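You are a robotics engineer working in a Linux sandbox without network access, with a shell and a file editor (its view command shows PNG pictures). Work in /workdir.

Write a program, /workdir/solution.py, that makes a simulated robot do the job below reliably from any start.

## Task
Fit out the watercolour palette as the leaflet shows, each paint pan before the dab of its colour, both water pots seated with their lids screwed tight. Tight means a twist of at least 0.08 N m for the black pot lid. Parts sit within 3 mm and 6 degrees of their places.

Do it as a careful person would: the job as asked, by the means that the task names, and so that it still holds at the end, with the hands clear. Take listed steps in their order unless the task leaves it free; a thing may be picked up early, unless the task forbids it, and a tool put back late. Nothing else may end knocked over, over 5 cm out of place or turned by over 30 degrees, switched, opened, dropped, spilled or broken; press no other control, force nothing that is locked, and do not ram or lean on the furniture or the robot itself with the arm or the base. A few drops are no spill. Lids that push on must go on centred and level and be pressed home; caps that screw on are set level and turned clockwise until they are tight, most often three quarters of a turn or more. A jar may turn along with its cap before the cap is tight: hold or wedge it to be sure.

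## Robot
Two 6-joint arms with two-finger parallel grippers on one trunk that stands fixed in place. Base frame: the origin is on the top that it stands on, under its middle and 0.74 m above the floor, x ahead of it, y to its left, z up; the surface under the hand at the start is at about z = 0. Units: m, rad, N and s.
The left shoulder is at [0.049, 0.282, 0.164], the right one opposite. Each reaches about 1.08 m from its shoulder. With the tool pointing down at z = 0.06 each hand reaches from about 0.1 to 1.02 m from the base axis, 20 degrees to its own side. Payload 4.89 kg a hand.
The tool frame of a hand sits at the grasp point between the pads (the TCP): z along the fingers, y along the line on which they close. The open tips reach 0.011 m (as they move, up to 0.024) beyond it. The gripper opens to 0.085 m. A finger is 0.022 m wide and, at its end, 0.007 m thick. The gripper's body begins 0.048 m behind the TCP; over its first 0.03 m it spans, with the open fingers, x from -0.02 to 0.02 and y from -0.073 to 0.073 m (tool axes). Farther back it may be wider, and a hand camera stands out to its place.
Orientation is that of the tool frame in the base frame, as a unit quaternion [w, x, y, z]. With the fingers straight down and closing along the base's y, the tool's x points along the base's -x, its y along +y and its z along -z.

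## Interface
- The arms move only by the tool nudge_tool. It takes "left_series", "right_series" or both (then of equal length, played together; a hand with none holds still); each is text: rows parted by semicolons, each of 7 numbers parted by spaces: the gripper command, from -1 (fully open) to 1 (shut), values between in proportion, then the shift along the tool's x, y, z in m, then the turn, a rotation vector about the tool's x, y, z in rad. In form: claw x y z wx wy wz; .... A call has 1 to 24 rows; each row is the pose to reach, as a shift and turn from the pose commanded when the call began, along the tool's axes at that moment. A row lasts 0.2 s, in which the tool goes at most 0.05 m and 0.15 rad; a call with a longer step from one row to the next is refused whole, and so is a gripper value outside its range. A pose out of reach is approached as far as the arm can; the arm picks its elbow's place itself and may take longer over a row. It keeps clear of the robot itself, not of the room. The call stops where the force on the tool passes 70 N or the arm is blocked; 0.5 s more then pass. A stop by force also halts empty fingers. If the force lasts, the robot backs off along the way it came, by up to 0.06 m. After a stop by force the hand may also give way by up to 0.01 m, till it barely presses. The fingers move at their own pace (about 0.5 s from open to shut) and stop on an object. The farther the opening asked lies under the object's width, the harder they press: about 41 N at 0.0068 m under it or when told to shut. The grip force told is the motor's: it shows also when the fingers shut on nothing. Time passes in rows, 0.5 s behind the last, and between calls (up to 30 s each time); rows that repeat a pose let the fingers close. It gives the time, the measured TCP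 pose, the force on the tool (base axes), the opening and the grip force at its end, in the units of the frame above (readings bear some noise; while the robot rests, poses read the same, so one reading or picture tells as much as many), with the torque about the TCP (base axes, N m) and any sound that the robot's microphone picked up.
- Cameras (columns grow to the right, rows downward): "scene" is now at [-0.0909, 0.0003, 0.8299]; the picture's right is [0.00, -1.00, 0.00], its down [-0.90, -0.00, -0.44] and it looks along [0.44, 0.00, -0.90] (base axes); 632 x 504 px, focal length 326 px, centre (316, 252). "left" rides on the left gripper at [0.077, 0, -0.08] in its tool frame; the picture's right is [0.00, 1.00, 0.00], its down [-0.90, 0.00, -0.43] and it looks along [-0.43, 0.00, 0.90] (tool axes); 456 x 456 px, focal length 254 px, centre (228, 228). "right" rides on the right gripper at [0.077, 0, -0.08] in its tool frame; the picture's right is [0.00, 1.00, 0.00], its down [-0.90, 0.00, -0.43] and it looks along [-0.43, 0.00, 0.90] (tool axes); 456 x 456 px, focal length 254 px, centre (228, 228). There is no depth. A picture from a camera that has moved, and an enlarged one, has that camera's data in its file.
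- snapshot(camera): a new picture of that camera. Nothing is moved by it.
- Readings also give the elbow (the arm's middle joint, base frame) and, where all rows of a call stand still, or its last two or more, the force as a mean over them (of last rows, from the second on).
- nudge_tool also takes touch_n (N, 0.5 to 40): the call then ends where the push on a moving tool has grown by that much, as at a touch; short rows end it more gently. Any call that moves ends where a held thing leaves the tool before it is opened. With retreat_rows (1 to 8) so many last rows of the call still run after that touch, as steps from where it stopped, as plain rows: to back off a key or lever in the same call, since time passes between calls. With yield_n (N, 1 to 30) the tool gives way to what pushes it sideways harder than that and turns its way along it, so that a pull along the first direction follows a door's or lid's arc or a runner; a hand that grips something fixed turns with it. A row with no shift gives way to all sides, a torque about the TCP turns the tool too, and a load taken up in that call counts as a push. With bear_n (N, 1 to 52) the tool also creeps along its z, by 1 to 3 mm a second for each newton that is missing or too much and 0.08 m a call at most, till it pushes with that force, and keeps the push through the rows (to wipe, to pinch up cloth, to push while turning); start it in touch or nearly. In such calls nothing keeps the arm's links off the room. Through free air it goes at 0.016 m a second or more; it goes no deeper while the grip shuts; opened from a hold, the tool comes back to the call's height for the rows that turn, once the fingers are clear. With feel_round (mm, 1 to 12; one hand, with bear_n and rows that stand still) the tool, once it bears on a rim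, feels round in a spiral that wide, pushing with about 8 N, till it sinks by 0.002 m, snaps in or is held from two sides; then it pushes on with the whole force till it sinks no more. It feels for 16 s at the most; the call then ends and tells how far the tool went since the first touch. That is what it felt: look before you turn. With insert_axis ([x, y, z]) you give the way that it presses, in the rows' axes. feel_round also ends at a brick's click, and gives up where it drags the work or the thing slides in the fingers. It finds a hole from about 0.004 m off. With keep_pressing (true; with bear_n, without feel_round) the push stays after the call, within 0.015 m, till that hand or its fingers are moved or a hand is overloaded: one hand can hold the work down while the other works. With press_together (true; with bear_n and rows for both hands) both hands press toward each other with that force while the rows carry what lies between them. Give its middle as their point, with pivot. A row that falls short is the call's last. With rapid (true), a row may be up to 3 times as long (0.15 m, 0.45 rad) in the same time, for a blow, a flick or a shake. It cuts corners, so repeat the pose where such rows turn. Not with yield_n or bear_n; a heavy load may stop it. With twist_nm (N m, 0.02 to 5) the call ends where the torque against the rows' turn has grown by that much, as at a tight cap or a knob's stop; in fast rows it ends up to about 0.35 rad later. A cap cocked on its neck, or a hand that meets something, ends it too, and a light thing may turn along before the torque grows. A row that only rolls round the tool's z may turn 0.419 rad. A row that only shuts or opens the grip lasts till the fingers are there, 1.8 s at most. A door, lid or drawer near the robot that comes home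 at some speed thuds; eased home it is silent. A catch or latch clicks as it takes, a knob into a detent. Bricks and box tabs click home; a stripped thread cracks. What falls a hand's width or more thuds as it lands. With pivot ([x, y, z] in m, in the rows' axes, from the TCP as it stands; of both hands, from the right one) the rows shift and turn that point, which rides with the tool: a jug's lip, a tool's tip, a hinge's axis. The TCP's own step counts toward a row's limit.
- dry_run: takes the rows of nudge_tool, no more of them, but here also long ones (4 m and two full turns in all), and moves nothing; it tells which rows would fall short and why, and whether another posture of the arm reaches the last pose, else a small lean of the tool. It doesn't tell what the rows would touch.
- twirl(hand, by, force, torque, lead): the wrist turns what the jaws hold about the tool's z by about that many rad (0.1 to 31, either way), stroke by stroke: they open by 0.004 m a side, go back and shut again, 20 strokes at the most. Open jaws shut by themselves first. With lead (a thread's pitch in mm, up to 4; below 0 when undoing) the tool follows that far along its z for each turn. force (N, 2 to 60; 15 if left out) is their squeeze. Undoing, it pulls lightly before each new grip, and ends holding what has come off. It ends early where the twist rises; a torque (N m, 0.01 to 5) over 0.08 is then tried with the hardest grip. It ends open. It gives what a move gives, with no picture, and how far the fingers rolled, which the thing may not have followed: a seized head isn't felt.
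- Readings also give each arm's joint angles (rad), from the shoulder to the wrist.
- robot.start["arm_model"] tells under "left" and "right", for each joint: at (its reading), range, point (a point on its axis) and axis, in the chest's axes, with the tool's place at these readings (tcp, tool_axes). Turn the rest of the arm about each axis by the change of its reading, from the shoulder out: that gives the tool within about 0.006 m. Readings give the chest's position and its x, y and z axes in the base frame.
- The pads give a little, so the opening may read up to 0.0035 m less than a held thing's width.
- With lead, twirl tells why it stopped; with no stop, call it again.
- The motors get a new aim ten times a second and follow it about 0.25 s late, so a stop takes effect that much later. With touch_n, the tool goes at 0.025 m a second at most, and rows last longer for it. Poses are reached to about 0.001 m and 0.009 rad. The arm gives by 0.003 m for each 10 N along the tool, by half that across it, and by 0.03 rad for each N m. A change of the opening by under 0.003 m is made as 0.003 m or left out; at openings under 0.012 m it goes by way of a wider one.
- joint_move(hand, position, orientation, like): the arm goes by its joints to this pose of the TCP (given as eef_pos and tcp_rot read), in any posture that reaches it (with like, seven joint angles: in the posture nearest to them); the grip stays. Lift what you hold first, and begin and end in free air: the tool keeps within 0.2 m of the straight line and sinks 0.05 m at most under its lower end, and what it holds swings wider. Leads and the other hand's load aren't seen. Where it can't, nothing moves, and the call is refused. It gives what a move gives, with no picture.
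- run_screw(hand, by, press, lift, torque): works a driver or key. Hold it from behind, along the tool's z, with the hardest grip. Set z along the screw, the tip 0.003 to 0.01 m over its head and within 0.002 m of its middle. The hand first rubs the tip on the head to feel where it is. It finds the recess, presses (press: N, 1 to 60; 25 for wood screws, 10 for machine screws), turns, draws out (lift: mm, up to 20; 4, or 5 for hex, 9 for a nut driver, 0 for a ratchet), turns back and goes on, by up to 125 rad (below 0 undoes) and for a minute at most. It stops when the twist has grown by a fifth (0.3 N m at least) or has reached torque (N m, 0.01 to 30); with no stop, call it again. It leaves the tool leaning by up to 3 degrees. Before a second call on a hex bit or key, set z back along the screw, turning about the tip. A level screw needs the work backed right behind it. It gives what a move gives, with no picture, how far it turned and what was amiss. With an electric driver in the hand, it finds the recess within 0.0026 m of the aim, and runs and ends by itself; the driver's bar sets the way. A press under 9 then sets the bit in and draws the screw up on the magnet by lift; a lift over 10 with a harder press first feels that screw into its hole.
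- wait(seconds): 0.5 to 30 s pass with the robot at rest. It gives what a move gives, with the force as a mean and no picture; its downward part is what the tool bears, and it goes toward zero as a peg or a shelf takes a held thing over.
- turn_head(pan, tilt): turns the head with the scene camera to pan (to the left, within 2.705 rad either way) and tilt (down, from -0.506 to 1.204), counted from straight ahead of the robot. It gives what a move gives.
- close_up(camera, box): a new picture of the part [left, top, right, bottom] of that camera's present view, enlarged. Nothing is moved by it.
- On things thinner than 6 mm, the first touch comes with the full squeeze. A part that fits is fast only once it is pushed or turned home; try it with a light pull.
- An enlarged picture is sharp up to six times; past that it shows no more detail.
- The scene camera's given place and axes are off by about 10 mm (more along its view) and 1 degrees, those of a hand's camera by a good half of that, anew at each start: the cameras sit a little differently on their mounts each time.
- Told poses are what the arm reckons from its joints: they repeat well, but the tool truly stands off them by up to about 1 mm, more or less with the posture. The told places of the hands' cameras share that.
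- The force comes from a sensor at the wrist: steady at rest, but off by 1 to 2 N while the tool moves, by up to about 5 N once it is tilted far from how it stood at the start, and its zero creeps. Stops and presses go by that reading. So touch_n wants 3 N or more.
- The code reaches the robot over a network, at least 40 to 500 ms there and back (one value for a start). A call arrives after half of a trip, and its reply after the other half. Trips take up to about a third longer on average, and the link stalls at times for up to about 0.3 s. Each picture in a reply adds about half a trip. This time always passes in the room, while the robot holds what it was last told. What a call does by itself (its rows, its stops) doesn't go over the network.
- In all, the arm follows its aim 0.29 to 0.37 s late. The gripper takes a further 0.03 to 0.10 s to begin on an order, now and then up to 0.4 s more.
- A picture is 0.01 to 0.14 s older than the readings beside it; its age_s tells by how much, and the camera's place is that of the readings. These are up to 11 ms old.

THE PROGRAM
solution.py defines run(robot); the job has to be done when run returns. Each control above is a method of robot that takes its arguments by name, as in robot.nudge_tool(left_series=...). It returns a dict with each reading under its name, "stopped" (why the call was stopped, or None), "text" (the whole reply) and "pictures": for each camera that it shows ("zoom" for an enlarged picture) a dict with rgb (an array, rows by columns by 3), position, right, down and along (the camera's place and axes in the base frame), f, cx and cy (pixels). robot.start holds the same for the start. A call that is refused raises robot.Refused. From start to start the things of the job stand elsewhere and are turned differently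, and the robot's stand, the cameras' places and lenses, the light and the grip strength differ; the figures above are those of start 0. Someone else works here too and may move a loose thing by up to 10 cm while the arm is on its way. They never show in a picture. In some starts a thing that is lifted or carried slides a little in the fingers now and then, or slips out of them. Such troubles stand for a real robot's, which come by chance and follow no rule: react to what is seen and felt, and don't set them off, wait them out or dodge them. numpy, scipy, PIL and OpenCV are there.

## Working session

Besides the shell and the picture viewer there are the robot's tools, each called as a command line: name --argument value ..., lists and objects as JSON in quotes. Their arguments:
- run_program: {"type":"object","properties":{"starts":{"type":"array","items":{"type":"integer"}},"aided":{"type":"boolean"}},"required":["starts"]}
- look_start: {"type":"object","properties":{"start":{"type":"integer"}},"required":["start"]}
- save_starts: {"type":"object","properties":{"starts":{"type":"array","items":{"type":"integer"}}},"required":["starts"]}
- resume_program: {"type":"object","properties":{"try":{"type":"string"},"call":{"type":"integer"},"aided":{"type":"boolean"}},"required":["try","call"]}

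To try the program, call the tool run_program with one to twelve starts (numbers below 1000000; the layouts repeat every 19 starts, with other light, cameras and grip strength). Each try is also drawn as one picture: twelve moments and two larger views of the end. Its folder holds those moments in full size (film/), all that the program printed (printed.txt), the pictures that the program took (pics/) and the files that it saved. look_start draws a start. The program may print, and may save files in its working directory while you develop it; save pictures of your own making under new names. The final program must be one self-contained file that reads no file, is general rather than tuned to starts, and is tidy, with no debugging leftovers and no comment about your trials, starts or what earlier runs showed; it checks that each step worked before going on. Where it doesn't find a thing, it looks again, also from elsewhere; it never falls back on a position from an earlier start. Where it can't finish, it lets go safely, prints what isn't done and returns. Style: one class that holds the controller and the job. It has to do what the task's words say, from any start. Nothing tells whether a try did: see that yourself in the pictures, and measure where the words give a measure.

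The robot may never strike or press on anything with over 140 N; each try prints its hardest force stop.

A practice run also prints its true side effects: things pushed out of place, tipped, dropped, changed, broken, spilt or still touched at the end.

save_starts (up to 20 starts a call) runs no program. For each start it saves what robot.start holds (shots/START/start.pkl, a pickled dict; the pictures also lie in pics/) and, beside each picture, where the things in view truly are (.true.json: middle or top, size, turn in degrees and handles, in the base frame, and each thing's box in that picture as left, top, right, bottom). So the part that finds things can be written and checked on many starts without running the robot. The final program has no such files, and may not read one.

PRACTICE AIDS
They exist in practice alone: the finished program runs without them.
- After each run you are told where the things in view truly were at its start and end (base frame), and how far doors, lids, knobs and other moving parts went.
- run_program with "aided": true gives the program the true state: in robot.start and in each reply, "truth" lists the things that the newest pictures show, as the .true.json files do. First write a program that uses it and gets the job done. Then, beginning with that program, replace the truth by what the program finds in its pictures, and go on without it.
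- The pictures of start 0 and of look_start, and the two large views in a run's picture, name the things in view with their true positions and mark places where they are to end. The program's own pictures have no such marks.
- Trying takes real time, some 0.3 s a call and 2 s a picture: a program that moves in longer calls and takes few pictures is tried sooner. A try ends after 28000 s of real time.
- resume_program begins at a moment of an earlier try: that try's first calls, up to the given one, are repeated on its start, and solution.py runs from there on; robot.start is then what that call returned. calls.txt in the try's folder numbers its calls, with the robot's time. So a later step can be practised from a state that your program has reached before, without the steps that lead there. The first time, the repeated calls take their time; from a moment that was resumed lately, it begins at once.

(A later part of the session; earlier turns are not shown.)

run_program --starts '[0,1,3,5,13,15]' --aided true

```text
start 0: the program ran to its end; ended at 927 s after 711 calls; force stops 0; side effects: none; picture: runs/014_start0/film.png
truly, at the start (base frame, m): studio palette middle [0.296, -0.021, 0.018], turned -174.0 degrees; yellow paint pan middle [0.353, 0.374, 0.017], turned -118.0 degrees; orange paint pan middle [0.455, 0.185, 0.017], turned 30.0 degrees; red paint pan middle [0.281, 0.209, 0.017], turned 8.0 degrees; pink paint pan middle [0.425, 0.276, 0.017], turned 28.0 degrees; purple paint pan middle [0.246, 0.387, 0.017], turned -178.0 degrees; blue paint pan middle [0.331, 0.221, 0.017], turned 43.0 degrees; teal paint pan middle [0.391, 0.204, 0.017], turned -132.0 degrees; green paint pan middle [0.194, 0.221, 0.017], turned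 -22.0 degrees; beige paint pan middle [0.513, 0.404, 0.011], turned 23.0 degrees; brown paint pan middle [0.357, 0.424, 0.017], turned -111.0 degrees; grey paint pan middle [0.199, 0.316, 0.017], turned -105.0 degrees; square water pot middle [0.474, -0.238, 0.028], turned -103.0 degrees; white mixing dish middle [0.49, -0.45, 0.018], turned -117.0 degrees; square water pot middle [0.473, -0.311, 0.028], turned 56.0 degrees; white mixing dish middle [0.365, -0.453, 0.018], turned -170.0 degrees
truly, at the end (base frame, m): studio palette middle [0.296, -0.021, 0.018], turned -174.0 degrees; yellow paint pan middle [0.431, -0.08, 0.023], turned -175.0 degrees; orange paint pan middle [0.398, -0.084, 0.023], turned 5.0 degrees; red paint pan middle [0.365, -0.087, 0.023], turned 6.0 degrees; pink paint pan middle [0.332, -0.09, 0.023], turned 6.0 degrees; purple paint pan middle [0.299, -0.093, 0.023], turned -175.0 degrees; blue paint pan middle [0.267, -0.096, 0.023], turned 6.0 degrees; teal paint pan middle [0.425, -0.021, 0.023], turned -174.0 degrees; green paint pan middle [0.392, -0.024, 0.023], turned 5.0 degrees; beige paint pan middle [0.359, -0.027, 0.023], turned -175.0 degrees; brown paint pan middle [0.326, -0.03, 0.023], turned -175.0 degrees; grey paint pan middle [0.294, -0.034, 0.023], turned 5.0 degrees; black paint pan middle [0.261, -0.037, 0.023], turned 6.0 degrees; square water pot middle [0.192, -0.106, 0.03], turned -86.0 degrees; white mixing dish middle [0.18, 0.04, 0.024], turned -24.0 degrees; square water pot middle [0.185, -0.036, 0.03], turned -176.0 degrees
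 lean 14/14 
  803 #605   again ag 0.98 d[ 0.24  0.14 -0.06] r[-0.1  0.   0.2]
  814 #612   held ag [0.77 0.82 0.75 0.79] d[-4.26 -0.41  6.6 ] r[-0.  -3.8  0.2]
  814 #613   palette ag 0.96 n 115 d[0.08 0.   0.  ] r[ 0.  0. -0.]
  814 #613 PLAN red brush try 3 brush@[ 239 -316   22] tilt 1 right cost 0.07 w 0.012 lean 15/15 
  817 #617   held ag [0.7  0.7  0.88 0.79] d[ 3.02 -0.4  -4.93] r[ 0.   2.4 -0.2]
  817 #618   palette ag 0.91 n 147 d[-0.31 -0.03  0.  ] r[0. 0. 0.]
  817 #618 PLAN red brush try 4 brush@[ 239 -316   22] tilt 1 right cost 0.07 w 0.012 lean 14/14 
  820 #622   held ag [0.89 0.89 0.88 0.74] d[ 0.13 -0.12 -0.21] r[ 0.   0.1 -0.2]
  820 #623   palette ag 0.92 n 126 d[ 0.04 -0.08  0.  ] r[ 0.  0. -0.]
  825 #626   press d[-0.01 -0.07 -2.13] r[ 0.  -0.1 -0. ] F [0.5 1.3 1.5] calls 3
  829 #630   again ag 0.95 d[-0.66 -0.49 -0.18] r[-0.   0.5  0.3]
  829 #630 PLAN blue brush try 1 brush@[ 288 -331   23] tilt 1 right cost 0.04 w 0.012 lean 1/0 
  834 #634   again ag 0.97 d[0.91 0.35 0.01] r[0.  0.  0.1]
  845 #641   held ag [0.85 0.55 0.71 0.56] d[-0.79 -0.98  0.79] r[-0.   0.2 -0.2]
  845 #642   palette ag 0.89 n 104 d[0.01 0.14 0.  ] r[ 0.   0.  -0.1]
  850 #645   press d[ 0.2   0.15 -0.59] r[-0.2  0.1 -0.2] F [ 0.1 -0.1  1. ] calls 3
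  854 #649   again ag 0.97 d[ 0.19 -0.1  -0.01] r[-0.   0.4 -0.1]
  854 #649 PLAN mixing dish 1 try 1 dish@[ 365 -454   18] tilt 0 right cost 0.65 w 0.05 lean 0/0 
  860 #653   again ag 0.81 d[0.09 0.63 0.03] r[ 0.4 -0.  -0. ]
  870 #660   held ag [0.61 0.61 0.48 0.45] d[ 0.95 -0.85 -0.99] r[ 0.2  0.4 -0. ]
  870 #661   palette ag 0.91 n 154 d[ 0.2 -0.   0. ] r[0.  0.  0.1]
  878 #665   press d[-0.41 -0.58  1.19] r[ 0.2 -0.3  0.1] F [0.5 0.3 1.3] calls 4
  882 #669   again ag 0.86 d[-0.13 -0.21 -0.25] r[-0.3  0.4  0. ]
  882 #669 PLAN mixing dish 2 try 1 dish@[ 490 -451   18] tilt 0 right cost 0.65 w 0.05 lean 0/0 
  887 #673   again ag 0.78 d[0.34 0.3  0.16] r[ 0.3  0.  -0. ]
  899 #680   held ag [0.56 0.55 0.43 0.46] d[ 1.34 -0.94 -0.43] r[0.2 0.9 0. ]
  899 #681   palette ag 0.92 n 65 d[0. 0. 0.] r[0. 0. 0.]
  905 #684   press d[-0.35  0.02  0.12] r[-0.  -0.2 -0.1] F [0.2 0.5 0.9] calls 3
  909 #688   again ag 0.78 d[-0.32  0.   -0.18] r[-0.5  0.3 -0. ]
  922 #709   palette ag 0.91 n 1301 d[-0.18 -0.18  0.  ] r[ 0.  0. -0.]
  922 #709 STOCK [ 0.3  -0.02  0.01] r0.18 views 3 cpu 1 gone [] new 0 [] missing {}
The palette is fitted out.
cpu 49 tries [4, 2, 2, 2, 2, 2, 2, 2, 2, 2, 4, 9, 2, 2, 2, 2, 5, 2, 2, 2]

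start 1: the program ran to its end; ended at 1202 s after 730 calls; force stops 0; side effects: none; picture: runs/014_start1/film.png
truly, at the start (base frame, m): studio palette middle [0.318, -0.015, 0.018], turned -90.0 degrees; yellow paint pan middle [0.49, 0.411, 0.017], turned -97.0 degrees; orange paint pan middle [0.406, 0.144, 0.011], turned 149.0 degrees; red paint pan middle [0.238, 0.424, 0.017], turned 76.0 degrees; pink paint pan middle [0.449, 0.358, 0.017], turned 175.0 degrees; purple paint pan middle [0.355, 0.357, 0.017], turned -120.0 degrees; blue paint pan middle [0.435, 0.229, 0.017], turned -177.0 degrees; teal paint pan middle [0.209, 0.167, 0.017], turned 57.0 degrees; green paint pan middle [0.395, 0.273, 0.017], turned -101.0 degrees; beige paint pan middle [0.31, 0.422, 0.017], turned -161.0 degrees; brown paint pan middle [0.427, 0.435, 0.012], turned 91.0 degrees; grey paint pan middle [0.276, 0.166, 0.017], turned -100.0 degrees; black paint pan middle [0.269, 0.229, 0.017], turned 166.0 degrees; square water pot middle [0.417, -0.235, 0.028], turned -73.0 degrees; white mixing dish middle [0.498, -0.398, 0.015], turned -71.0 degrees; square water pot middle [0.455, -0.314, 0.028], turned -18.0 degrees
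truly, at the end (base frame, m): studio palette middle [0.318, -0.015, 0.018], turned -90.0 degrees; yellow paint pan middle [0.39, 0.08, 0.023], turned 90.0 degrees; orange paint pan middle [0.39, 0.113, 0.023], turned 90.0 degrees; red paint pan middle [0.39, 0.047, 0.023], turned 90.0 degrees; pink paint pan middle [0.39, 0.014, 0.023], turned 90.0 degrees; purple paint pan middle [0.39, -0.019, 0.023], turned 90.0 degrees; blue paint pan middle [0.39, -0.052, 0.023], turned 90.0 degrees; teal paint pan middle [0.33, 0.113, 0.023], turned 90.0 degrees; green paint pan middle [0.33, 0.08, 0.023], turned 90.0 degrees; beige paint pan middle [0.33, 0.047, 0.023], turned 90.0 degrees; brown paint pan middle [0.33, 0.014, 0.023], turned 90.0 degrees; grey paint pan middle [0.33, -0.019, 0.023], turned -90.0 degrees; black paint pan middle [0.33, -0.052, 0.023], turned 90.0 degrees; square water pot middle [0.392, -0.127, 0.03], turned -91.0 degrees; white mixing dish middle [0.246, -0.125, 0.024], turned -14.0 degrees; square water pot middle [0.322, -0.127, 0.03], turned -1.0 degrees
.04, 0.04, 0.02, 0.02, 0.04]
 1024 #616   STOP stopped in row 17 (right hand): the torque grew by the amount asked; the commanded pose is now the measured one
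 1036 #624   tighten True zero 0.03 [-0.07, 0.02, 0.13, 0.11, 0.13, 0.16, 0.14, 0.16, 0.17]
 1040 #626   screw [(68.2, [0.5, -1.2, 0.4], 0.04), (66.1, [0.0, -4.0, 3.6], 0.03), (65.4, [2.6, -0.6, 2.0], 0.04), (63.8, [0.5, -0.4, 0.2], -0.07)]
 1040 #626 PLAN red brush try 1 brush@[ 213 -337   23] tilt 0 right cost 0.14 w 0.012 lean 14/14 
 1046 #630   again ag 0.98 d[ 0.31 -0.17 -0.12] r[-0.4 -0.1  0.2]
 1059 #637   held ag [0.92 0.92 0.72 0.88] d[-0.75  0.36 -0.5 ] r[-0.  -0.1  0.1]
 1059 #638   palette ag 0.95 n 136 d[-0.13  0.29  0.  ] r[ 0.  0. -0.]
 1066 #641   press d[-0.55  0.14 -1.19] r[ 0.1 -0.4  0.2] F [-0.3 -0.2  1.5] calls 3
 1071 #645   again ag 0.98 d[ 0.3  -0.32 -0.04] r[-0.2  0.   0.4]
 1071 #645 PLAN blue brush try 1 brush@[ 264 -345   23] tilt 2 right cost 0.14 w 0.012 lean 14/14 
 1077 #649   again ag 0.94 d[0.72 0.26 0.08] r[-0.2 -0.   0.5]
 1090 #656   held ag [0.89 0.86 0.88 0.81] d[ 0.05  0.32 -0.17] r[ 0.   1.7 -0. ]
 1090 #657   palette ag 0.95 n 54 d[0. 0. 0.] r[0. 0. 0.]
 1097 #660   press d[-0.07 -0.06 -0.09] r[-0.4 -0.2  0.1] F [-0.7 -0.1  0.9] calls 3
 1102 #664   again ag 0.97 d[ 0.57  0.31 -0.  ] r[-0.3  0.   0.2]
 1102 #664 PLAN mixing dish 1 try 1 dish@[ 358 -463   17] tilt 22 right cost 0.72 w 0.05 lean 22/0 
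 1110 #668   again ag 0.81 d[1.14 0.09 0.22] r[ 0.4 -0.1 -0. ]
 1124 #675   held ag [0.69 0.7  0.61 0.69] d[ 0.26  0.3  -0.02] r[ 0.   0.6 -0. ]
 1124 #676   palette ag 0.89 n 131 d[0.36 0.1  0.  ] r[ 0.  0. -0.]
 1133 #680   press d[-0.12 -0.25  2.02] r[ 0.1 -0.   0.1] F [-0.6  0.5  0.6] calls 4
 1138 #684   again ag 0.86 d[-0.3  -0.63 -0.21] r[-0.4  0.4 -0. ]
 1138 #684 PLAN mixing dish 2 try 1 dish@[ 498 -398   15] tilt 17 right cost 0.69 w 0.05 lean 17/0 
 1144 #688   again ag 0.83 d[1.37 0.41 0.31] r[ 0.2  0.2 -0.1]
 1157 #695   held ag [0.65 0.65 0.63 0.65] d[ 0.85  0.35 -0.63] r[0.1 0.1 0. ]
 1157 #696   palette ag 0.89 n 96 d[-0.3  -0.25  0.  ] r[ 0.  0. -0.]
 1168 #701   press d[-0.14  0.08  1.24] r[-0.1  0.2 -0.2] F [0.2 0.3 1.8] calls 5
 1173 #705   again ag 0.83 d[-0.16 -0.66 -0.21] r[-0.4  0.4 -0. ]
 1194 #728   palette ag 0.95 n 1287 d[-0.41 -0.04  0.  ] r[0. 0. 0.]
 1194 #728 STOCK [ 0.32 -0.01  0.01] r0.18 views 3 cpu 1 gone [] new 0 [] missing {}
The palette is fitted out.
cpu 45 tries [4, 3, 7, 2, 2, 2, 4, 2, 2, 3, 2, 2, 2, 2, 2, 2, 2, 2, 2, 2]

start 3: the program ran to its end; ended at 1014 s after 787 calls; force stops 0; side effects: none; picture: runs/014_start3/film.png
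truly, at the start (base frame, m): studio palette middle [0.358, 0.022, 0.018], turned -179.0 degrees; yellow paint pan middle [0.449, 0.433, 0.014], turned -19.0 degrees; orange paint pan middle [0.327, 0.222, 0.017], turned 39.0 degrees; red paint pan middle [0.192, 0.223, 0.012], turned 5.0 degrees; pink paint pan middle [0.321, 0.366, 0.017], turned 146.0 degrees; purple paint pan middle [0.407, 0.363, 0.017], turned 93.0 degrees; blue paint pan middle [0.344, 0.438, 0.011], turned -84.0 degrees; teal paint pan middle [0.517, 0.306, 0.011], turned -9.0 degrees; beige paint pan middle [0.331, 0.281, 0.017], turned 48.0 degrees; brown paint pan middle [0.357, 0.168, 0.017], turned -128.0 degrees; grey paint pan middle [0.472, 0.367, 0.017], turned -90.0 degrees; black paint pan middle [0.251, 0.269, 0.017], turned 83.0 degrees; square water pot middle [0.428, -0.236, 0.028], turned -80.0 degrees; white mixing dish middle [0.488, -0.421, 0.015], turned -100.0 degrees; square water pot middle [0.367, -0.313, 0.028], turned 75.0 degrees; white mixing dish middle [0.356, -0.459, 0.016], turned 68.0 degrees
truly, at the end (base frame, m): studio palette middle [0.358, 0.022, 0.018], turned -179.0 degrees; yellow paint pan middle [0.487, -0.049, 0.023], turned 1.0 degrees; orange paint pan middle [0.453, -0.049, 0.023], turned 1.0 degrees; red paint pan middle [0.42, -0.049, 0.023], turned -180.0 degrees; pink paint pan middle [0.387, -0.049, 0.023], turned -179.0 degrees; purple paint pan middle [0.354, -0.05, 0.023], turned 1.0 degrees; blue paint pan middle [0.321, -0.05, 0.023], turned -179.0 degrees; teal paint pan middle [0.485, 0.011, 0.023], turned 1.0 degrees; green paint pan middle [0.452, 0.011, 0.023], turned 0.0 degrees; beige paint pan middle [0.42, 0.01,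 0.023], turned 1.0 degrees; brown paint pan middle [0.387, 0.01, 0.023], turned -180.0 degrees; grey paint pan middle [0.354, 0.01, 0.023], turned -179.0 degrees; black paint pan middle [0.32, 0.01, 0.023], turned 0.0 degrees; square water pot middle [0.246, -0.053, 0.03], turned -91.0 degrees; white mixing dish middle [0.247, 0.094, 0.026], turned -3.0 degrees; square water pot middle [0.246, 0.017, 0.03], turned 180.0 degrees
  877 #660 PLAN mixing dish 2 try 1 dish@[ 507 -491    9] tilt 0 right cost 0.65 w 0.05 lean 0/0 
  883 #664   again ag 0.81 d[0.06 0.14 0.18] r[ 0.1 -0.  -0. ]
  895 #671   held ag [0.56 0.56 0.42 0.57] d[ 0.49  0.32 -0.51] r[0.1 0.3 0. ]
  895 #672   palette ag 0.95 n 57 d[0. 0. 0.] r[0. 0. 0.]
  901 #676   press FAILED d[-0.19 -0.14  2.41] r[ 0.1 -0.3  0.1] F [-0.8 -1.4  0.8] calls 4
  903 #677 PLAN mixing dish 2 try 2 dish@[ 507 -491    9] tilt 0 right cost 0.00 w 0.05 lean 0/0 
  906 #681   held ag [0.55 0.56 0.55 0.47] d[-0.    0.02 -0.07] r[ 0.1 -2.6 -0. ]
  906 #682   palette ag 0.92 n 62 d[0. 0. 0.] r[0. 0. 0.]
  912 #686   press FAILED d[-0.22  0.19  2.42] r[-0.4 -0.2 -0. ] F [-0.4  0.  -0.3] calls 4
  914 #687 PLAN mixing dish 2 try 3 dish@[ 507 -491    9] tilt 0 right cost 0.00 w 0.05 lean 3/2 STAGE [ 0.51 -0.49  0.01] tilt 0
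  919 #691   held ag [0.59 0.59 0.58 0.59] d[-0.23 -0.02  0.33] r[-0.2 -3.1 -0. ]
  926 #695   press d[-0.09  0.14  0.75] r[-0.   0.2  0.1] F [-0.7 -0.1  0.3] calls 4
  930 #699   again ag 0.78 d[-0.12 -0.19  0.18] r[0.3 0.2 0. ]
  930 #699 PLAN mixing dish 2 try 4 dish@[ 507 -491    9] tilt 0 right cost 0.65 w 0.05 lean 0/0 
  933 #703   again ag 0.82 d[0.26 0.11 0.05] r[ 0.1  0.1 -0. ]
  945 #710   held ag [0.55 0.55 0.55 0.55] d[ 0.74  0.34 -1.19] r[-0.1  0.2 -0. ]
  945 #711   palette ag 0.93 n 59 d[0. 0. 0.] r[0. 0. 0.]
  953 #716   press d[-0.49 -0.13  2.19] r[ 0.1 -0.1  0.1] F [-0.1 -1.7  1.3] calls 5
  957 #720   again ag 0.92 d[0.16 0.86 1.35] r[ 2.3 -1.5 -0. ]
  970 #742   palette ag 0.95 n 1253 d[-0.28  0.07  0.  ] r[ 0.  0. -0.]
  970 #742 confirm pan@[484  11  25] tilt 16 paint pan 7 ag 0.97 n 309 d[-1.11 -0.15  2.13] r[ 0.  15.6 -0.1]
  970 #742 STOCK [0.36 0.02 0.01] r0.18 views 3 cpu 1 gone [] new 0 [] missing {}
  970 #742 PLAN paint pan 7 try 4 pan@[484  11  25] tilt 16 left cost 1.16 w 0.032 lean 16/0 
  980 #748   again ag 0.97 d[ 0.56 -0.63 -0.46] r[0.  0.  0.2]
  988 #755   held ag [0.77 0.63 0.66 0.78] d[-0.77 -0.66  0.76] r[-0.2  0.2  0.2]
  988 #756   palette ag 0.90 n 219 d[ 0.77 -1.21  0.  ] r[0.  0.  0.2]
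  994 #759   press d[ 0.73 -0.38 -0.69] r[-0.1 -0.2  0. ] F [0.8 1.  0.8] calls 3
  998 #763   again ag 0.99 d[-0.33 -0.13 -0.36] r[0.  0.5 0. ]
 1010 #785   palette ag 0.96 n 1165 d[-0.   0.4  0. ] r[ 0.  0. -0.]
 1010 #785 STOCK [0.36 0.02 0.01] r0.18 views 3 cpu 1 gone [] new 0 [] missing {}
The palette is fitted out.
cpu 51 tries [2, 2, 4, 2, 2, 2, 5, 3, 2, 2, 2, 2, 2, 2, 2, 2, 2, 3, 4, 5]

start 5: the program ran to its end; ended at 951 s after 758 calls; force stops 0; side effects: none; picture: runs/014_start5/film.png
truly, at the start (base frame, m): studio palette middle [0.29, -0.022, 0.018], turned -86.0 degrees; yellow paint pan middle [0.479, 0.174, 0.017], turned 128.0 degrees; orange paint pan middle [0.484, 0.269, 0.017], turned 168.0 degrees; red paint pan middle [0.38, 0.402, 0.017], turned 88.0 degrees; pink paint pan middle [0.463, 0.42, 0.017], turned 167.0 degrees; purple paint pan middle [0.347, 0.254, 0.017], turned 88.0 degrees; teal paint pan middle [0.289, 0.267, 0.017], turned 161.0 degrees; green paint pan middle [0.42, 0.148, 0.008], turned 89.0 degrees; beige paint pan middle [0.363, 0.342, 0.017], turned -36.0 degrees; brown paint pan middle [0.317, 0.17, 0.017], turned -132.0 degrees; grey paint pan middle [0.526, 0.403, 0.011], turned 162.0 degrees; black paint pan middle [0.428, 0.361, 0.017], turned -95.0 degrees; square water pot middle [0.451, -0.338, 0.028], turned 80.0 degrees; white mixing dish middle [0.465, -0.439, 0.017], turned -45.0 degrees; square water pot middle [0.325, -0.335, 0.028], turned -75.0 degrees; white mixing dish middle [0.213, -0.461, 0.018], turned 50.0 degrees
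truly, at the end (base frame, m): studio palette middle [0.29, -0.021, 0.018], turned -86.0 degrees; yellow paint pan middle [0.353, 0.111, 0.023], turned 94.0 degrees; orange paint pan middle [0.356, 0.078, 0.023], turned 94.0 degrees; red paint pan middle [0.358, 0.045, 0.023], turned -86.0 degrees; pink paint pan middle [0.36, 0.012, 0.023], turned 94.0 degrees; purple paint pan middle [0.362, -0.021, 0.023], turned 95.0 degrees; blue paint pan middle [0.364, -0.053, 0.023], turned 94.0 degrees; teal paint pan middle [0.293, 0.107, 0.023], turned 94.0 degrees; green paint pan middle [0.296, 0.074, 0.023], turned 93.0 degrees; beige paint pan middle [0.298, 0.041, 0.023], turned -86.0 degrees; brown paint pan middle [0.304, -0.058, 0.023], turned 94.0 degrees; grey paint pan middle [0.302, -0.025, 0.023], turned 94.0 degrees; black paint pan middle [0.3, 0.009, 0.023], turned 94.0 degrees; square water pot middle [0.301, -0.133, 0.03], turned 93.0 degrees; white mixing dish middle [0.226, -0.135, 0.026], turned 26.0 degrees; square water pot middle [0.371, -0.128, 0.03], turned -87.0 degrees

  845 #644   again ag 0.97 d[ 0.2  -0.01 -0.01] r[-0.2  0.   0.1]
  856 #651   held ag [0.83 0.83 0.86 0.84] d[ 0.57  0.   -0.12] r[-0.   0.1 -0.1]
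  856 #652   palette ag 0.94 n 25 d[0. 0. 0.] r[0. 0. 0.]
  861 #655   press d[ 0.36  0.7  -0.42] r[ 0.1 -0.3  0.1] F [0.1 0.5 1. ] calls 3
  865 #659   again ag 0.97 d[ 0.15  1.35 -0.08] r[-0.2 -0.   0.2]
  865 #659 PLAN mixing dish 1 try 1 dish@[ 211 -461   18] tilt 0 right cost 1.15 w 0.05 lean 20/20 
  865 #662   go FAILED right [ 0.21 -0.46  0.08] [-0.17  0.29 -0.94]
  865 #662   pick FAILED
  865 #662 PLAN mixing dish 1 try 2 dish@[ 211 -461   18] tilt 0 right cost 1.15 w 0.05 lean 20/20 
  865 #665   go FAILED right [ 0.21 -0.46  0.08] [-0.3   0.17 -0.94]
  865 #665   pick FAILED
  865 #665 PLAN mixing dish 1 try 3 dish@[ 211 -461   18] tilt 0 right cost 1.15 w 0.05 lean 20/20 
  865 #668   go FAILED right [ 0.21 -0.46  0.08] [-0.09  0.33 -0.94]
  865 #668   pick FAILED
  865 #668 PLAN mixing dish 1 try 4 dish@[ 211 -461   18] tilt 0 right cost 1.15 w 0.05 lean 20/20 
  865 #671   go FAILED right [ 0.21 -0.46  0.08] [-0.25  0.24 -0.94]
  865 #671   pick FAILED
  865 #671 PLAN mixing dish 1 try 5 dish@[ 211 -461   18] tilt 0 right cost 1.16 w 0.05 lean 20/20 
  871 #675   again ag 0.81 d[0.08 0.25 0.42] r[-0.  -0.2  0. ]
  881 #682   held ag [0.64 0.63 0.64 0.62] d[0.08 0.08 0.1 ] r[-0.4  0.1 -0.1]
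  881 #683   palette ag 0.82 n 98 d[-0.38  0.54  0.  ] r[0. 0. 0.]
  889 #688   press d[ 0.57 -0.35  1.13] r[-0.2 -0.3 -0.1] F [-0.1 -0.6  1.4] calls 5
  894 #693   again FAILED ag 0.88 d[0. 0. 0.] r[0. 0. 0.]
  906 #714   palette ag 0.92 n 739 d[-0.08 -0.02  0.  ] r[ 0.  0. -0.]
  906 #714 STOCK [ 0.22 -0.07  0.01] r0.14 views 3 cpu 1 gone [] new 1 ['dish@[220 -70  24] tilt 0 ag 0.96 ev 0.37'] missing {}
  906 #714 PLAN mixing dish 2 try 1 dish@[ 464 -438   17] tilt 21 right cost 0.71 w 0.05 lean 21/0 
  912 #718   again ag 0.79 d[ 0.16 -0.13  0.26] r[ 0.   0.1 -0. ]
  923 #725   held ag [0.6  0.6  0.54 0.52] d[ 0.69  0.09 -0.58] r[-0.1  0.4 -0. ]
  923 #726   palette ag 0.84 n 88 d[0.26 0.13 0.  ] r[0. 0. 0.]
  930 #731   press d[ 0.33 -0.24  1.98] r[ 0.   0.1 -0.4] F [ 0.4 -0.5  0.6] calls 5
  934 #735   again ag 0.80 d[0.71 1.08 1.03] r[ 1.7 -1.5  0. ]
  946 #756   palette ag 0.94 n 1295 d[-0.34 -0.36  0.  ] r[ 0.  0. -0.]
  946 #756 STOCK [ 0.29 -0.02  0.01] r0.18 views 3 cpu 1 gone [] new 0 [] missing {}
The palette is fitted out.
cpu 47 tries [4, 3, 2, 2, 2, 4, 3, 2, 2, 2, 2, 2, 2, 2, 2, 2, 3, 3, 6, 2]

start 13: the program ran to its end; ended at 1060 s after 936 calls; force stops 0; side effects: none; picture: runs/014_start13/film.png
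truly, at the start (base frame, m): studio palette middle [0.379, -0.02, 0.018], turned 88.0 degrees; yellow paint pan middle [0.369, 0.262, 0.017], turned 168.0 degrees; orange paint pan middle [0.487, 0.178, 0.017], turned 121.0 degrees; red paint pan middle [0.398, 0.435, 0.008], turned -97.0 degrees; pink paint pan middle [0.502, 0.291, 0.017], turned -43.0 degrees; purple paint pan middle [0.373, 0.348, 0.017], turned 134.0 degrees; blue paint pan middle [0.318, 0.212, 0.017], turned 123.0 degrees; teal paint pan middle [0.209, 0.434, 0.008], turned -83.0 degrees; green paint pan middle [0.224, 0.384, 0.017], turned -84.0 degrees; beige paint pan middle [0.454, 0.244, 0.017], turned 109.0 degrees; brown paint pan middle [0.499, 0.401, 0.017], turned 139.0 degrees; grey paint pan middle [0.447, 0.305, 0.017], turned 131.0 degrees; black paint pan middle [0.379, 0.205, 0.017], turned 74.0 degrees; square water pot middle [0.465, -0.265, 0.028], turned 61.0 degrees; white mixing dish middle [0.441, -0.461, 0.018], turned -77.0 degrees; square water pot middle [0.312, -0.4, 0.028], turned -179.0 degrees
truly, at the end (base frame, m): studio palette middle [0.378, -0.02, 0.018], turned 87.0 degrees; yellow paint pan middle [0.3, -0.145, 0.023], turned 87.0 degrees; orange paint pan middle [0.302, -0.112, 0.023], turned 87.0 degrees; red paint pan middle [0.303, -0.079, 0.023], turned 87.0 degrees; pink paint pan middle [0.305, -0.046, 0.023], turned -93.0 degrees; purple paint pan middle [0.306, -0.013, 0.023], turned 87.0 degrees; blue paint pan middle [0.308, 0.02, 0.023], turned 87.0 degrees; teal paint pan middle [0.209, 0.434, 0.008], turned -83.0 degrees; green paint pan middle [0.361, -0.114, 0.023], turned -93.0 degrees; beige paint pan middle [0.363, -0.082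, 0.023], turned 87.0 degrees; brown paint pan middle [0.364, -0.049, 0.023], turned 87.0 degrees; grey paint pan middle [0.366, -0.016, 0.023], turned 87.0 degrees; black paint pan middle [0.367, 0.017, 0.023], turned -93.0 degrees; square water pot middle [0.309, 0.095, 0.03], turned 176.0 degrees; white mixing dish middle [0.452, 0.021, 0.024], turned 7.0 degrees; square water pot middle [0.379, 0.092, 0.03], turned -94.0 degrees
, (64.1, [0.9, -0.1, -0.1], -0.07)]
  909 #803 PLAN red brush try 1 brush@[ 216 -333   23] tilt 0 right cost 0.13 w 0.012 lean 14/14 
  914 #807   again ag 0.98 d[ 0.56 -0.54 -0.19] r[0.4 0.  0.7]
  928 #815   held ag [0.76 0.7  0.73 0.68] d[-0.59  0.08 -0.12] r[0.  0.5 0. ]
  928 #816   palette ag 0.95 n 138 d[ 0.09 -0.22  0.  ] r[0.  0.  0.1]
  933 #819   press d[-0.13 -0.54 -0.25] r[0.2 0.4 0.4] F [ 0.  -0.2  0. ] calls 3
  936 #823   again ag 0.95 d[-0.11 -1.22 -0.39] r[-0.9  0.  -0.2]
  936 #823 PLAN blue brush try 1 brush@[ 267 -348   23] tilt 1 right cost 0.09 w 0.012 lean 9/10 
  944 #828   again ag 0.95 d[ 1.12  0.39 -0.05] r[-0.3 -0.   0.3]
  960 #851   palette ag 0.85 n 172 d[0. 0. 0.] r[0. 0. 0.]
  960 #851 STOCK [ 0.27 -0.35  0.01] r0.19 views 3 cpu 4 gone [] new 1 ['brush@[ 267 -348   23] tilt 0 ag 0.92 ev 0.38'] missing {}
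  960 #851   pick FAILED
  960 #851 PLAN blue brush try 2 brush@[ 267 -348   23] tilt 0 right cost 0.13 w 0.012 lean 14/14 
  969 #855   again ag 0.94 d[ 0.47 -0.09 -0.25] r[ 0.7  0.  -0. ]
  983 #863   held ag [0.77 0.75 0.75 0.77] d[ 0.36 -0.31 -0.47] r[-0.   1.2  0.3]
  983 #864   palette ag 0.95 n 40 d[0. 0. 0.] r[0. 0. 0.]
  988 #867   press d[-0.04 -0.29 -0.13] r[-0.2  0.1 -0.1] F [0.8 0.1 0.1] calls 3
  992 #871   again ag 0.94 d[ 0.19 -0.86 -0.43] r[-0.4  0.   0.2]
  992 #871 PLAN mixing dish 1 try 1 dish@[ 441 -461   18] tilt 0 right cost 0.65 w 0.05 lean 0/0 
  997 #875   again ag 0.77 d[ 1.49 -0.08  0.21] r[ 0.2  0.2 -0. ]
 1007 #882   held ag [0.7  0.7  0.7  0.69] d[ 0.68 -0.13 -0.19] r[-0.1  0.8  0. ]
 1007 #883   palette ag 0.90 n 102 d[0.12 0.22 0.  ] r[ 0.   0.  -0.1]
 1015 #888   press d[-0.48 -0.11  1.49] r[ 0.  -0.3  0.2] F [-0.1  0.8  1. ] calls 5
 1018 #892   again ag 0.83 d[-0.23 -0.25 -0.27] r[-0.4  0.3 -0. ]
 1018 #892 PLAN mixing dish 2 try 1 dish@[ 349 -464   19] tilt 1 right cost 0.65 w 0.05 lean 1/0 
 1023 #896   again ag 0.79 d[ 0.82  0.16 -0.06] r[ 0.4 -0.  -0. ]
 1034 #903   held ag [0.64 0.65 0.64 0.65] d[ 0.73 -0.13 -0.47] r[-0.5  0.6  0. ]
 1034 #904   palette ag 0.93 n 52 d[0. 0. 0.] r[0. 0. 0.]
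 1042 #909   press d[0.02 0.24 1.57] r[-0.2 -0.   0.1] F [-1.1  0.4  0.7] calls 5
 1046 #913   again ag 0.89 d[-0.31 -0.41 -0.36] r[-0.3  0.4 -0. ]
 1056 #934   palette ag 0.91 n 1325 d[-0.25  0.27  0.  ] r[0. 0. 0.]
 1056 #934 STOCK [ 0.38 -0.02  0.01] r0.18 views 3 cpu 1 gone [] new 0 [] missing {}
Not done: paint pan 7.
cpu 91 tries [4, 2, 2, 2, 2, 2, 16, 8, 3, 2, 3, 2, 2, 2, 2, 5, 2, 3, 2, 2]

start 15: the program ran to its end; ended at 1323 s after 1257 calls; force stops 0; side effects: pressed on wallx- with the arm or base; picture: runs/014_start15/film.png
truly, at the start (base frame, m): studio palette middle [0.289, 0.113, 0.018], turned -8.0 degrees; yellow paint pan middle [0.377, 0.453, 0.017], turned -36.0 degrees; pink paint pan middle [0.459, 0.516, 0.015], turned -118.0 degrees; teal paint pan middle [0.176, 0.415, 0.017], turned -42.0 degrees; green paint pan middle [0.161, 0.287, 0.017], turned 52.0 degrees; beige paint pan middle [0.461, 0.412, 0.014], turned 79.0 degrees; brown paint pan middle [0.257, 0.388, 0.017], turned -139.0 degrees; grey paint pan middle [0.395, 0.304, 0.017], turned -4.0 degrees; black paint pan middle [0.226, 0.309, 0.017], turned -74.0 degrees; square water pot middle [0.343, -0.17, 0.028], turned 26.0 degrees; white mixing dish middle [0.362, -0.315, 0.018], turned -92.0 degrees; square water pot middle [0.413, -0.203, 0.028], turned -39.0 degrees; white mixing dish middle [0.283, -0.341, 0.018], turned 91.0 degrees; red watercolour brush middle [0.151, -0.217, 0.023], turned -92.0 degrees; blue watercolour brush middle [0.2, -0.234, 0.023], turned -92.0 degrees; black pot lid middle [0.25, -0.146, 0.016], turned -123.0 degrees
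truly, at the end (base frame, m): studio palette middle [0.288, 0.113, 0.018], turned -8.0 degrees; yellow paint pan middle [0.171, 0.202, 0.023], turned -8.0 degrees; orange paint pan middle [0.204, 0.198, 0.023], turned 172.0 degrees; red paint pan middle [0.237, 0.193, 0.023], turned -8.0 degrees; pink paint pan middle [0.269, 0.188, 0.023], turned 172.0 degrees; purple paint pan middle [0.302, 0.184, 0.023], turned -8.0 degrees; blue paint pan middle [0.335, 0.179, 0.023], turned -8.0 degrees; green paint pan middle [0.195, 0.138, 0.023], turned 172.0 degrees; beige paint pan middle [0.228, 0.134, 0.023], turned -8.0 degrees; brown paint pan middle [0.261, 0.129, 0.023], turned 172.0 degrees; grey paint pan middle [0.294, 0.124, 0.023], turned -9.0 degrees; black paint pan middle [0.326, 0.12, 0.023], turned -8.0 degrees; square water pot middle [0.409, 0.17, 0.03], turned 81.0 degrees; white mixing dish middle [0.322, 0.036, 0.024], turned -19.0 degrees; square water pot middle [0.399, 0.101, 0.03], turned -9.0 degrees; white mixing dish middle [0.387, 0.026, 0.024], turned 57.0 degrees
   palette ag 0.00 n 0 d[0. 0. 0.] r[0. 0. 0.]
 1234 #1153 STOCK [ 0.28 -0.34  0.01] r0.14 views 3 cpu 1 gone [] new 0 [] missing {}
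 1234 #1153   pick FAILED
 1234 #1153 PLAN mixing dish 2 try 13 dish@[ 282 -340   18] tilt 1 right cost 0.65 w 0.05 lean 1/0 
 1239 #1157   again FAILED ag 0.87 d[0. 0. 0.] r[0. 0. 0.]
 1250 #1178   palette ag 0.00 n 0 d[0. 0. 0.] r[0. 0. 0.]
 1250 #1178 STOCK [ 0.28 -0.34  0.01] r0.14 views 3 cpu 1 gone [] new 0 [] missing {}
 1250 #1178   pick FAILED
 1250 #1178 PLAN mixing dish 2 try 14 dish@[ 282 -340   18] tilt 1 right cost 0.65 w 0.05 lean 1/0 
 1254 #1182   again FAILED ag 0.88 d[0. 0. 0.] r[0. 0. 0.]
 1262 #1186   STOP stopped in row 5 (right hand): the arm was blocked (forearm on something outside); the commanded pose is now the measured one
 1262 #1186   go FAILED right [ 0.34 -0.44  0.24] [-0.13  0.39 -0.91]
 1268 #1200   go FAILED right [ 0.23 -0.4   0.26] [ 0.25  0.24 -0.94]
 1270 #1202   STOP stopped in row 4 (right hand): the arm was blocked (forearm on something outside); the commanded pose is now the measured one
 1270 #1202   go FAILED right [ 0.29 -0.25  0.25] [ 0.05 -0.36 -0.93]
 1274 #1204   STOP stopped in row 8 (right hand): the arm was blocked (forearm on something outside); the commanded pose is now the measured one
 1274 #1204   go FAILED right [ 0.29 -0.5   0.26] [ 0.02  0.54 -0.84]
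 1276 #1206   STOP stopped in row 6 (right hand): the arm was blocked (forearm on something outside); the commanded pose is now the measured one
 1276 #1206   go FAILED right [ 0.21 -0.29  0.27] [ 0.33 -0.17 -0.93]
 1279 #1213   palette ag 0.00 n 0 d[0. 0. 0.] r[0. 0. 0.]
 1279 #1213 STOCK [ 0.28 -0.34  0.01] r0.14 views 3 cpu 1 gone [] new 1 ['dish@[ 282 -341   18] tilt 1 ag 0.93 ev 0.37'] missing {}
 1279 #1213   pick FAILED
 1279 #1213 PLAN mixing dish 2 try 15 dish@[ 282 -341   18] tilt 1 right cost 0.67 w 0.05 lean 1/0 
 1285 #1217   again ag 0.80 d[ 0.08 -0.33  0.12] r[-0.3 -0.2  0. ]
 1295 #1224   held ag [0.46 0.7  0.69 0.7 ] d[0.31 0.15 2.97] r[ 0.2 -0.4  0. ]
 1295 #1225   palette ag 0.94 n 68 d[0. 0. 0.] r[0. 0. 0.]
 1300 #1228   press d[ 0.1  -0.35 -0.56] r[-0.   0.1 -0. ] F [0.5 0.8 1.8] calls 3
 1304 #1232   again ag 0.90 d[-0.35  0.02 -0.31] r[-0.2  0.3  0. ]
 1319 #1255   palette ag 0.91 n 1524 d[1.54 0.51 0.  ] r[0. 0. 0.]
 1319 #1255 STOCK [0.29 0.11 0.01] r0.18 views 3 cpu 1 gone [] new 0 [] missing {}
Not done: paint pan 7.
cpu 88 tries [4, 2, 3, 3, 2, 2, 16, 5, 2, 4, 2, 2, 2, 2, 2, 2, 10, 11, 4, 16]
```

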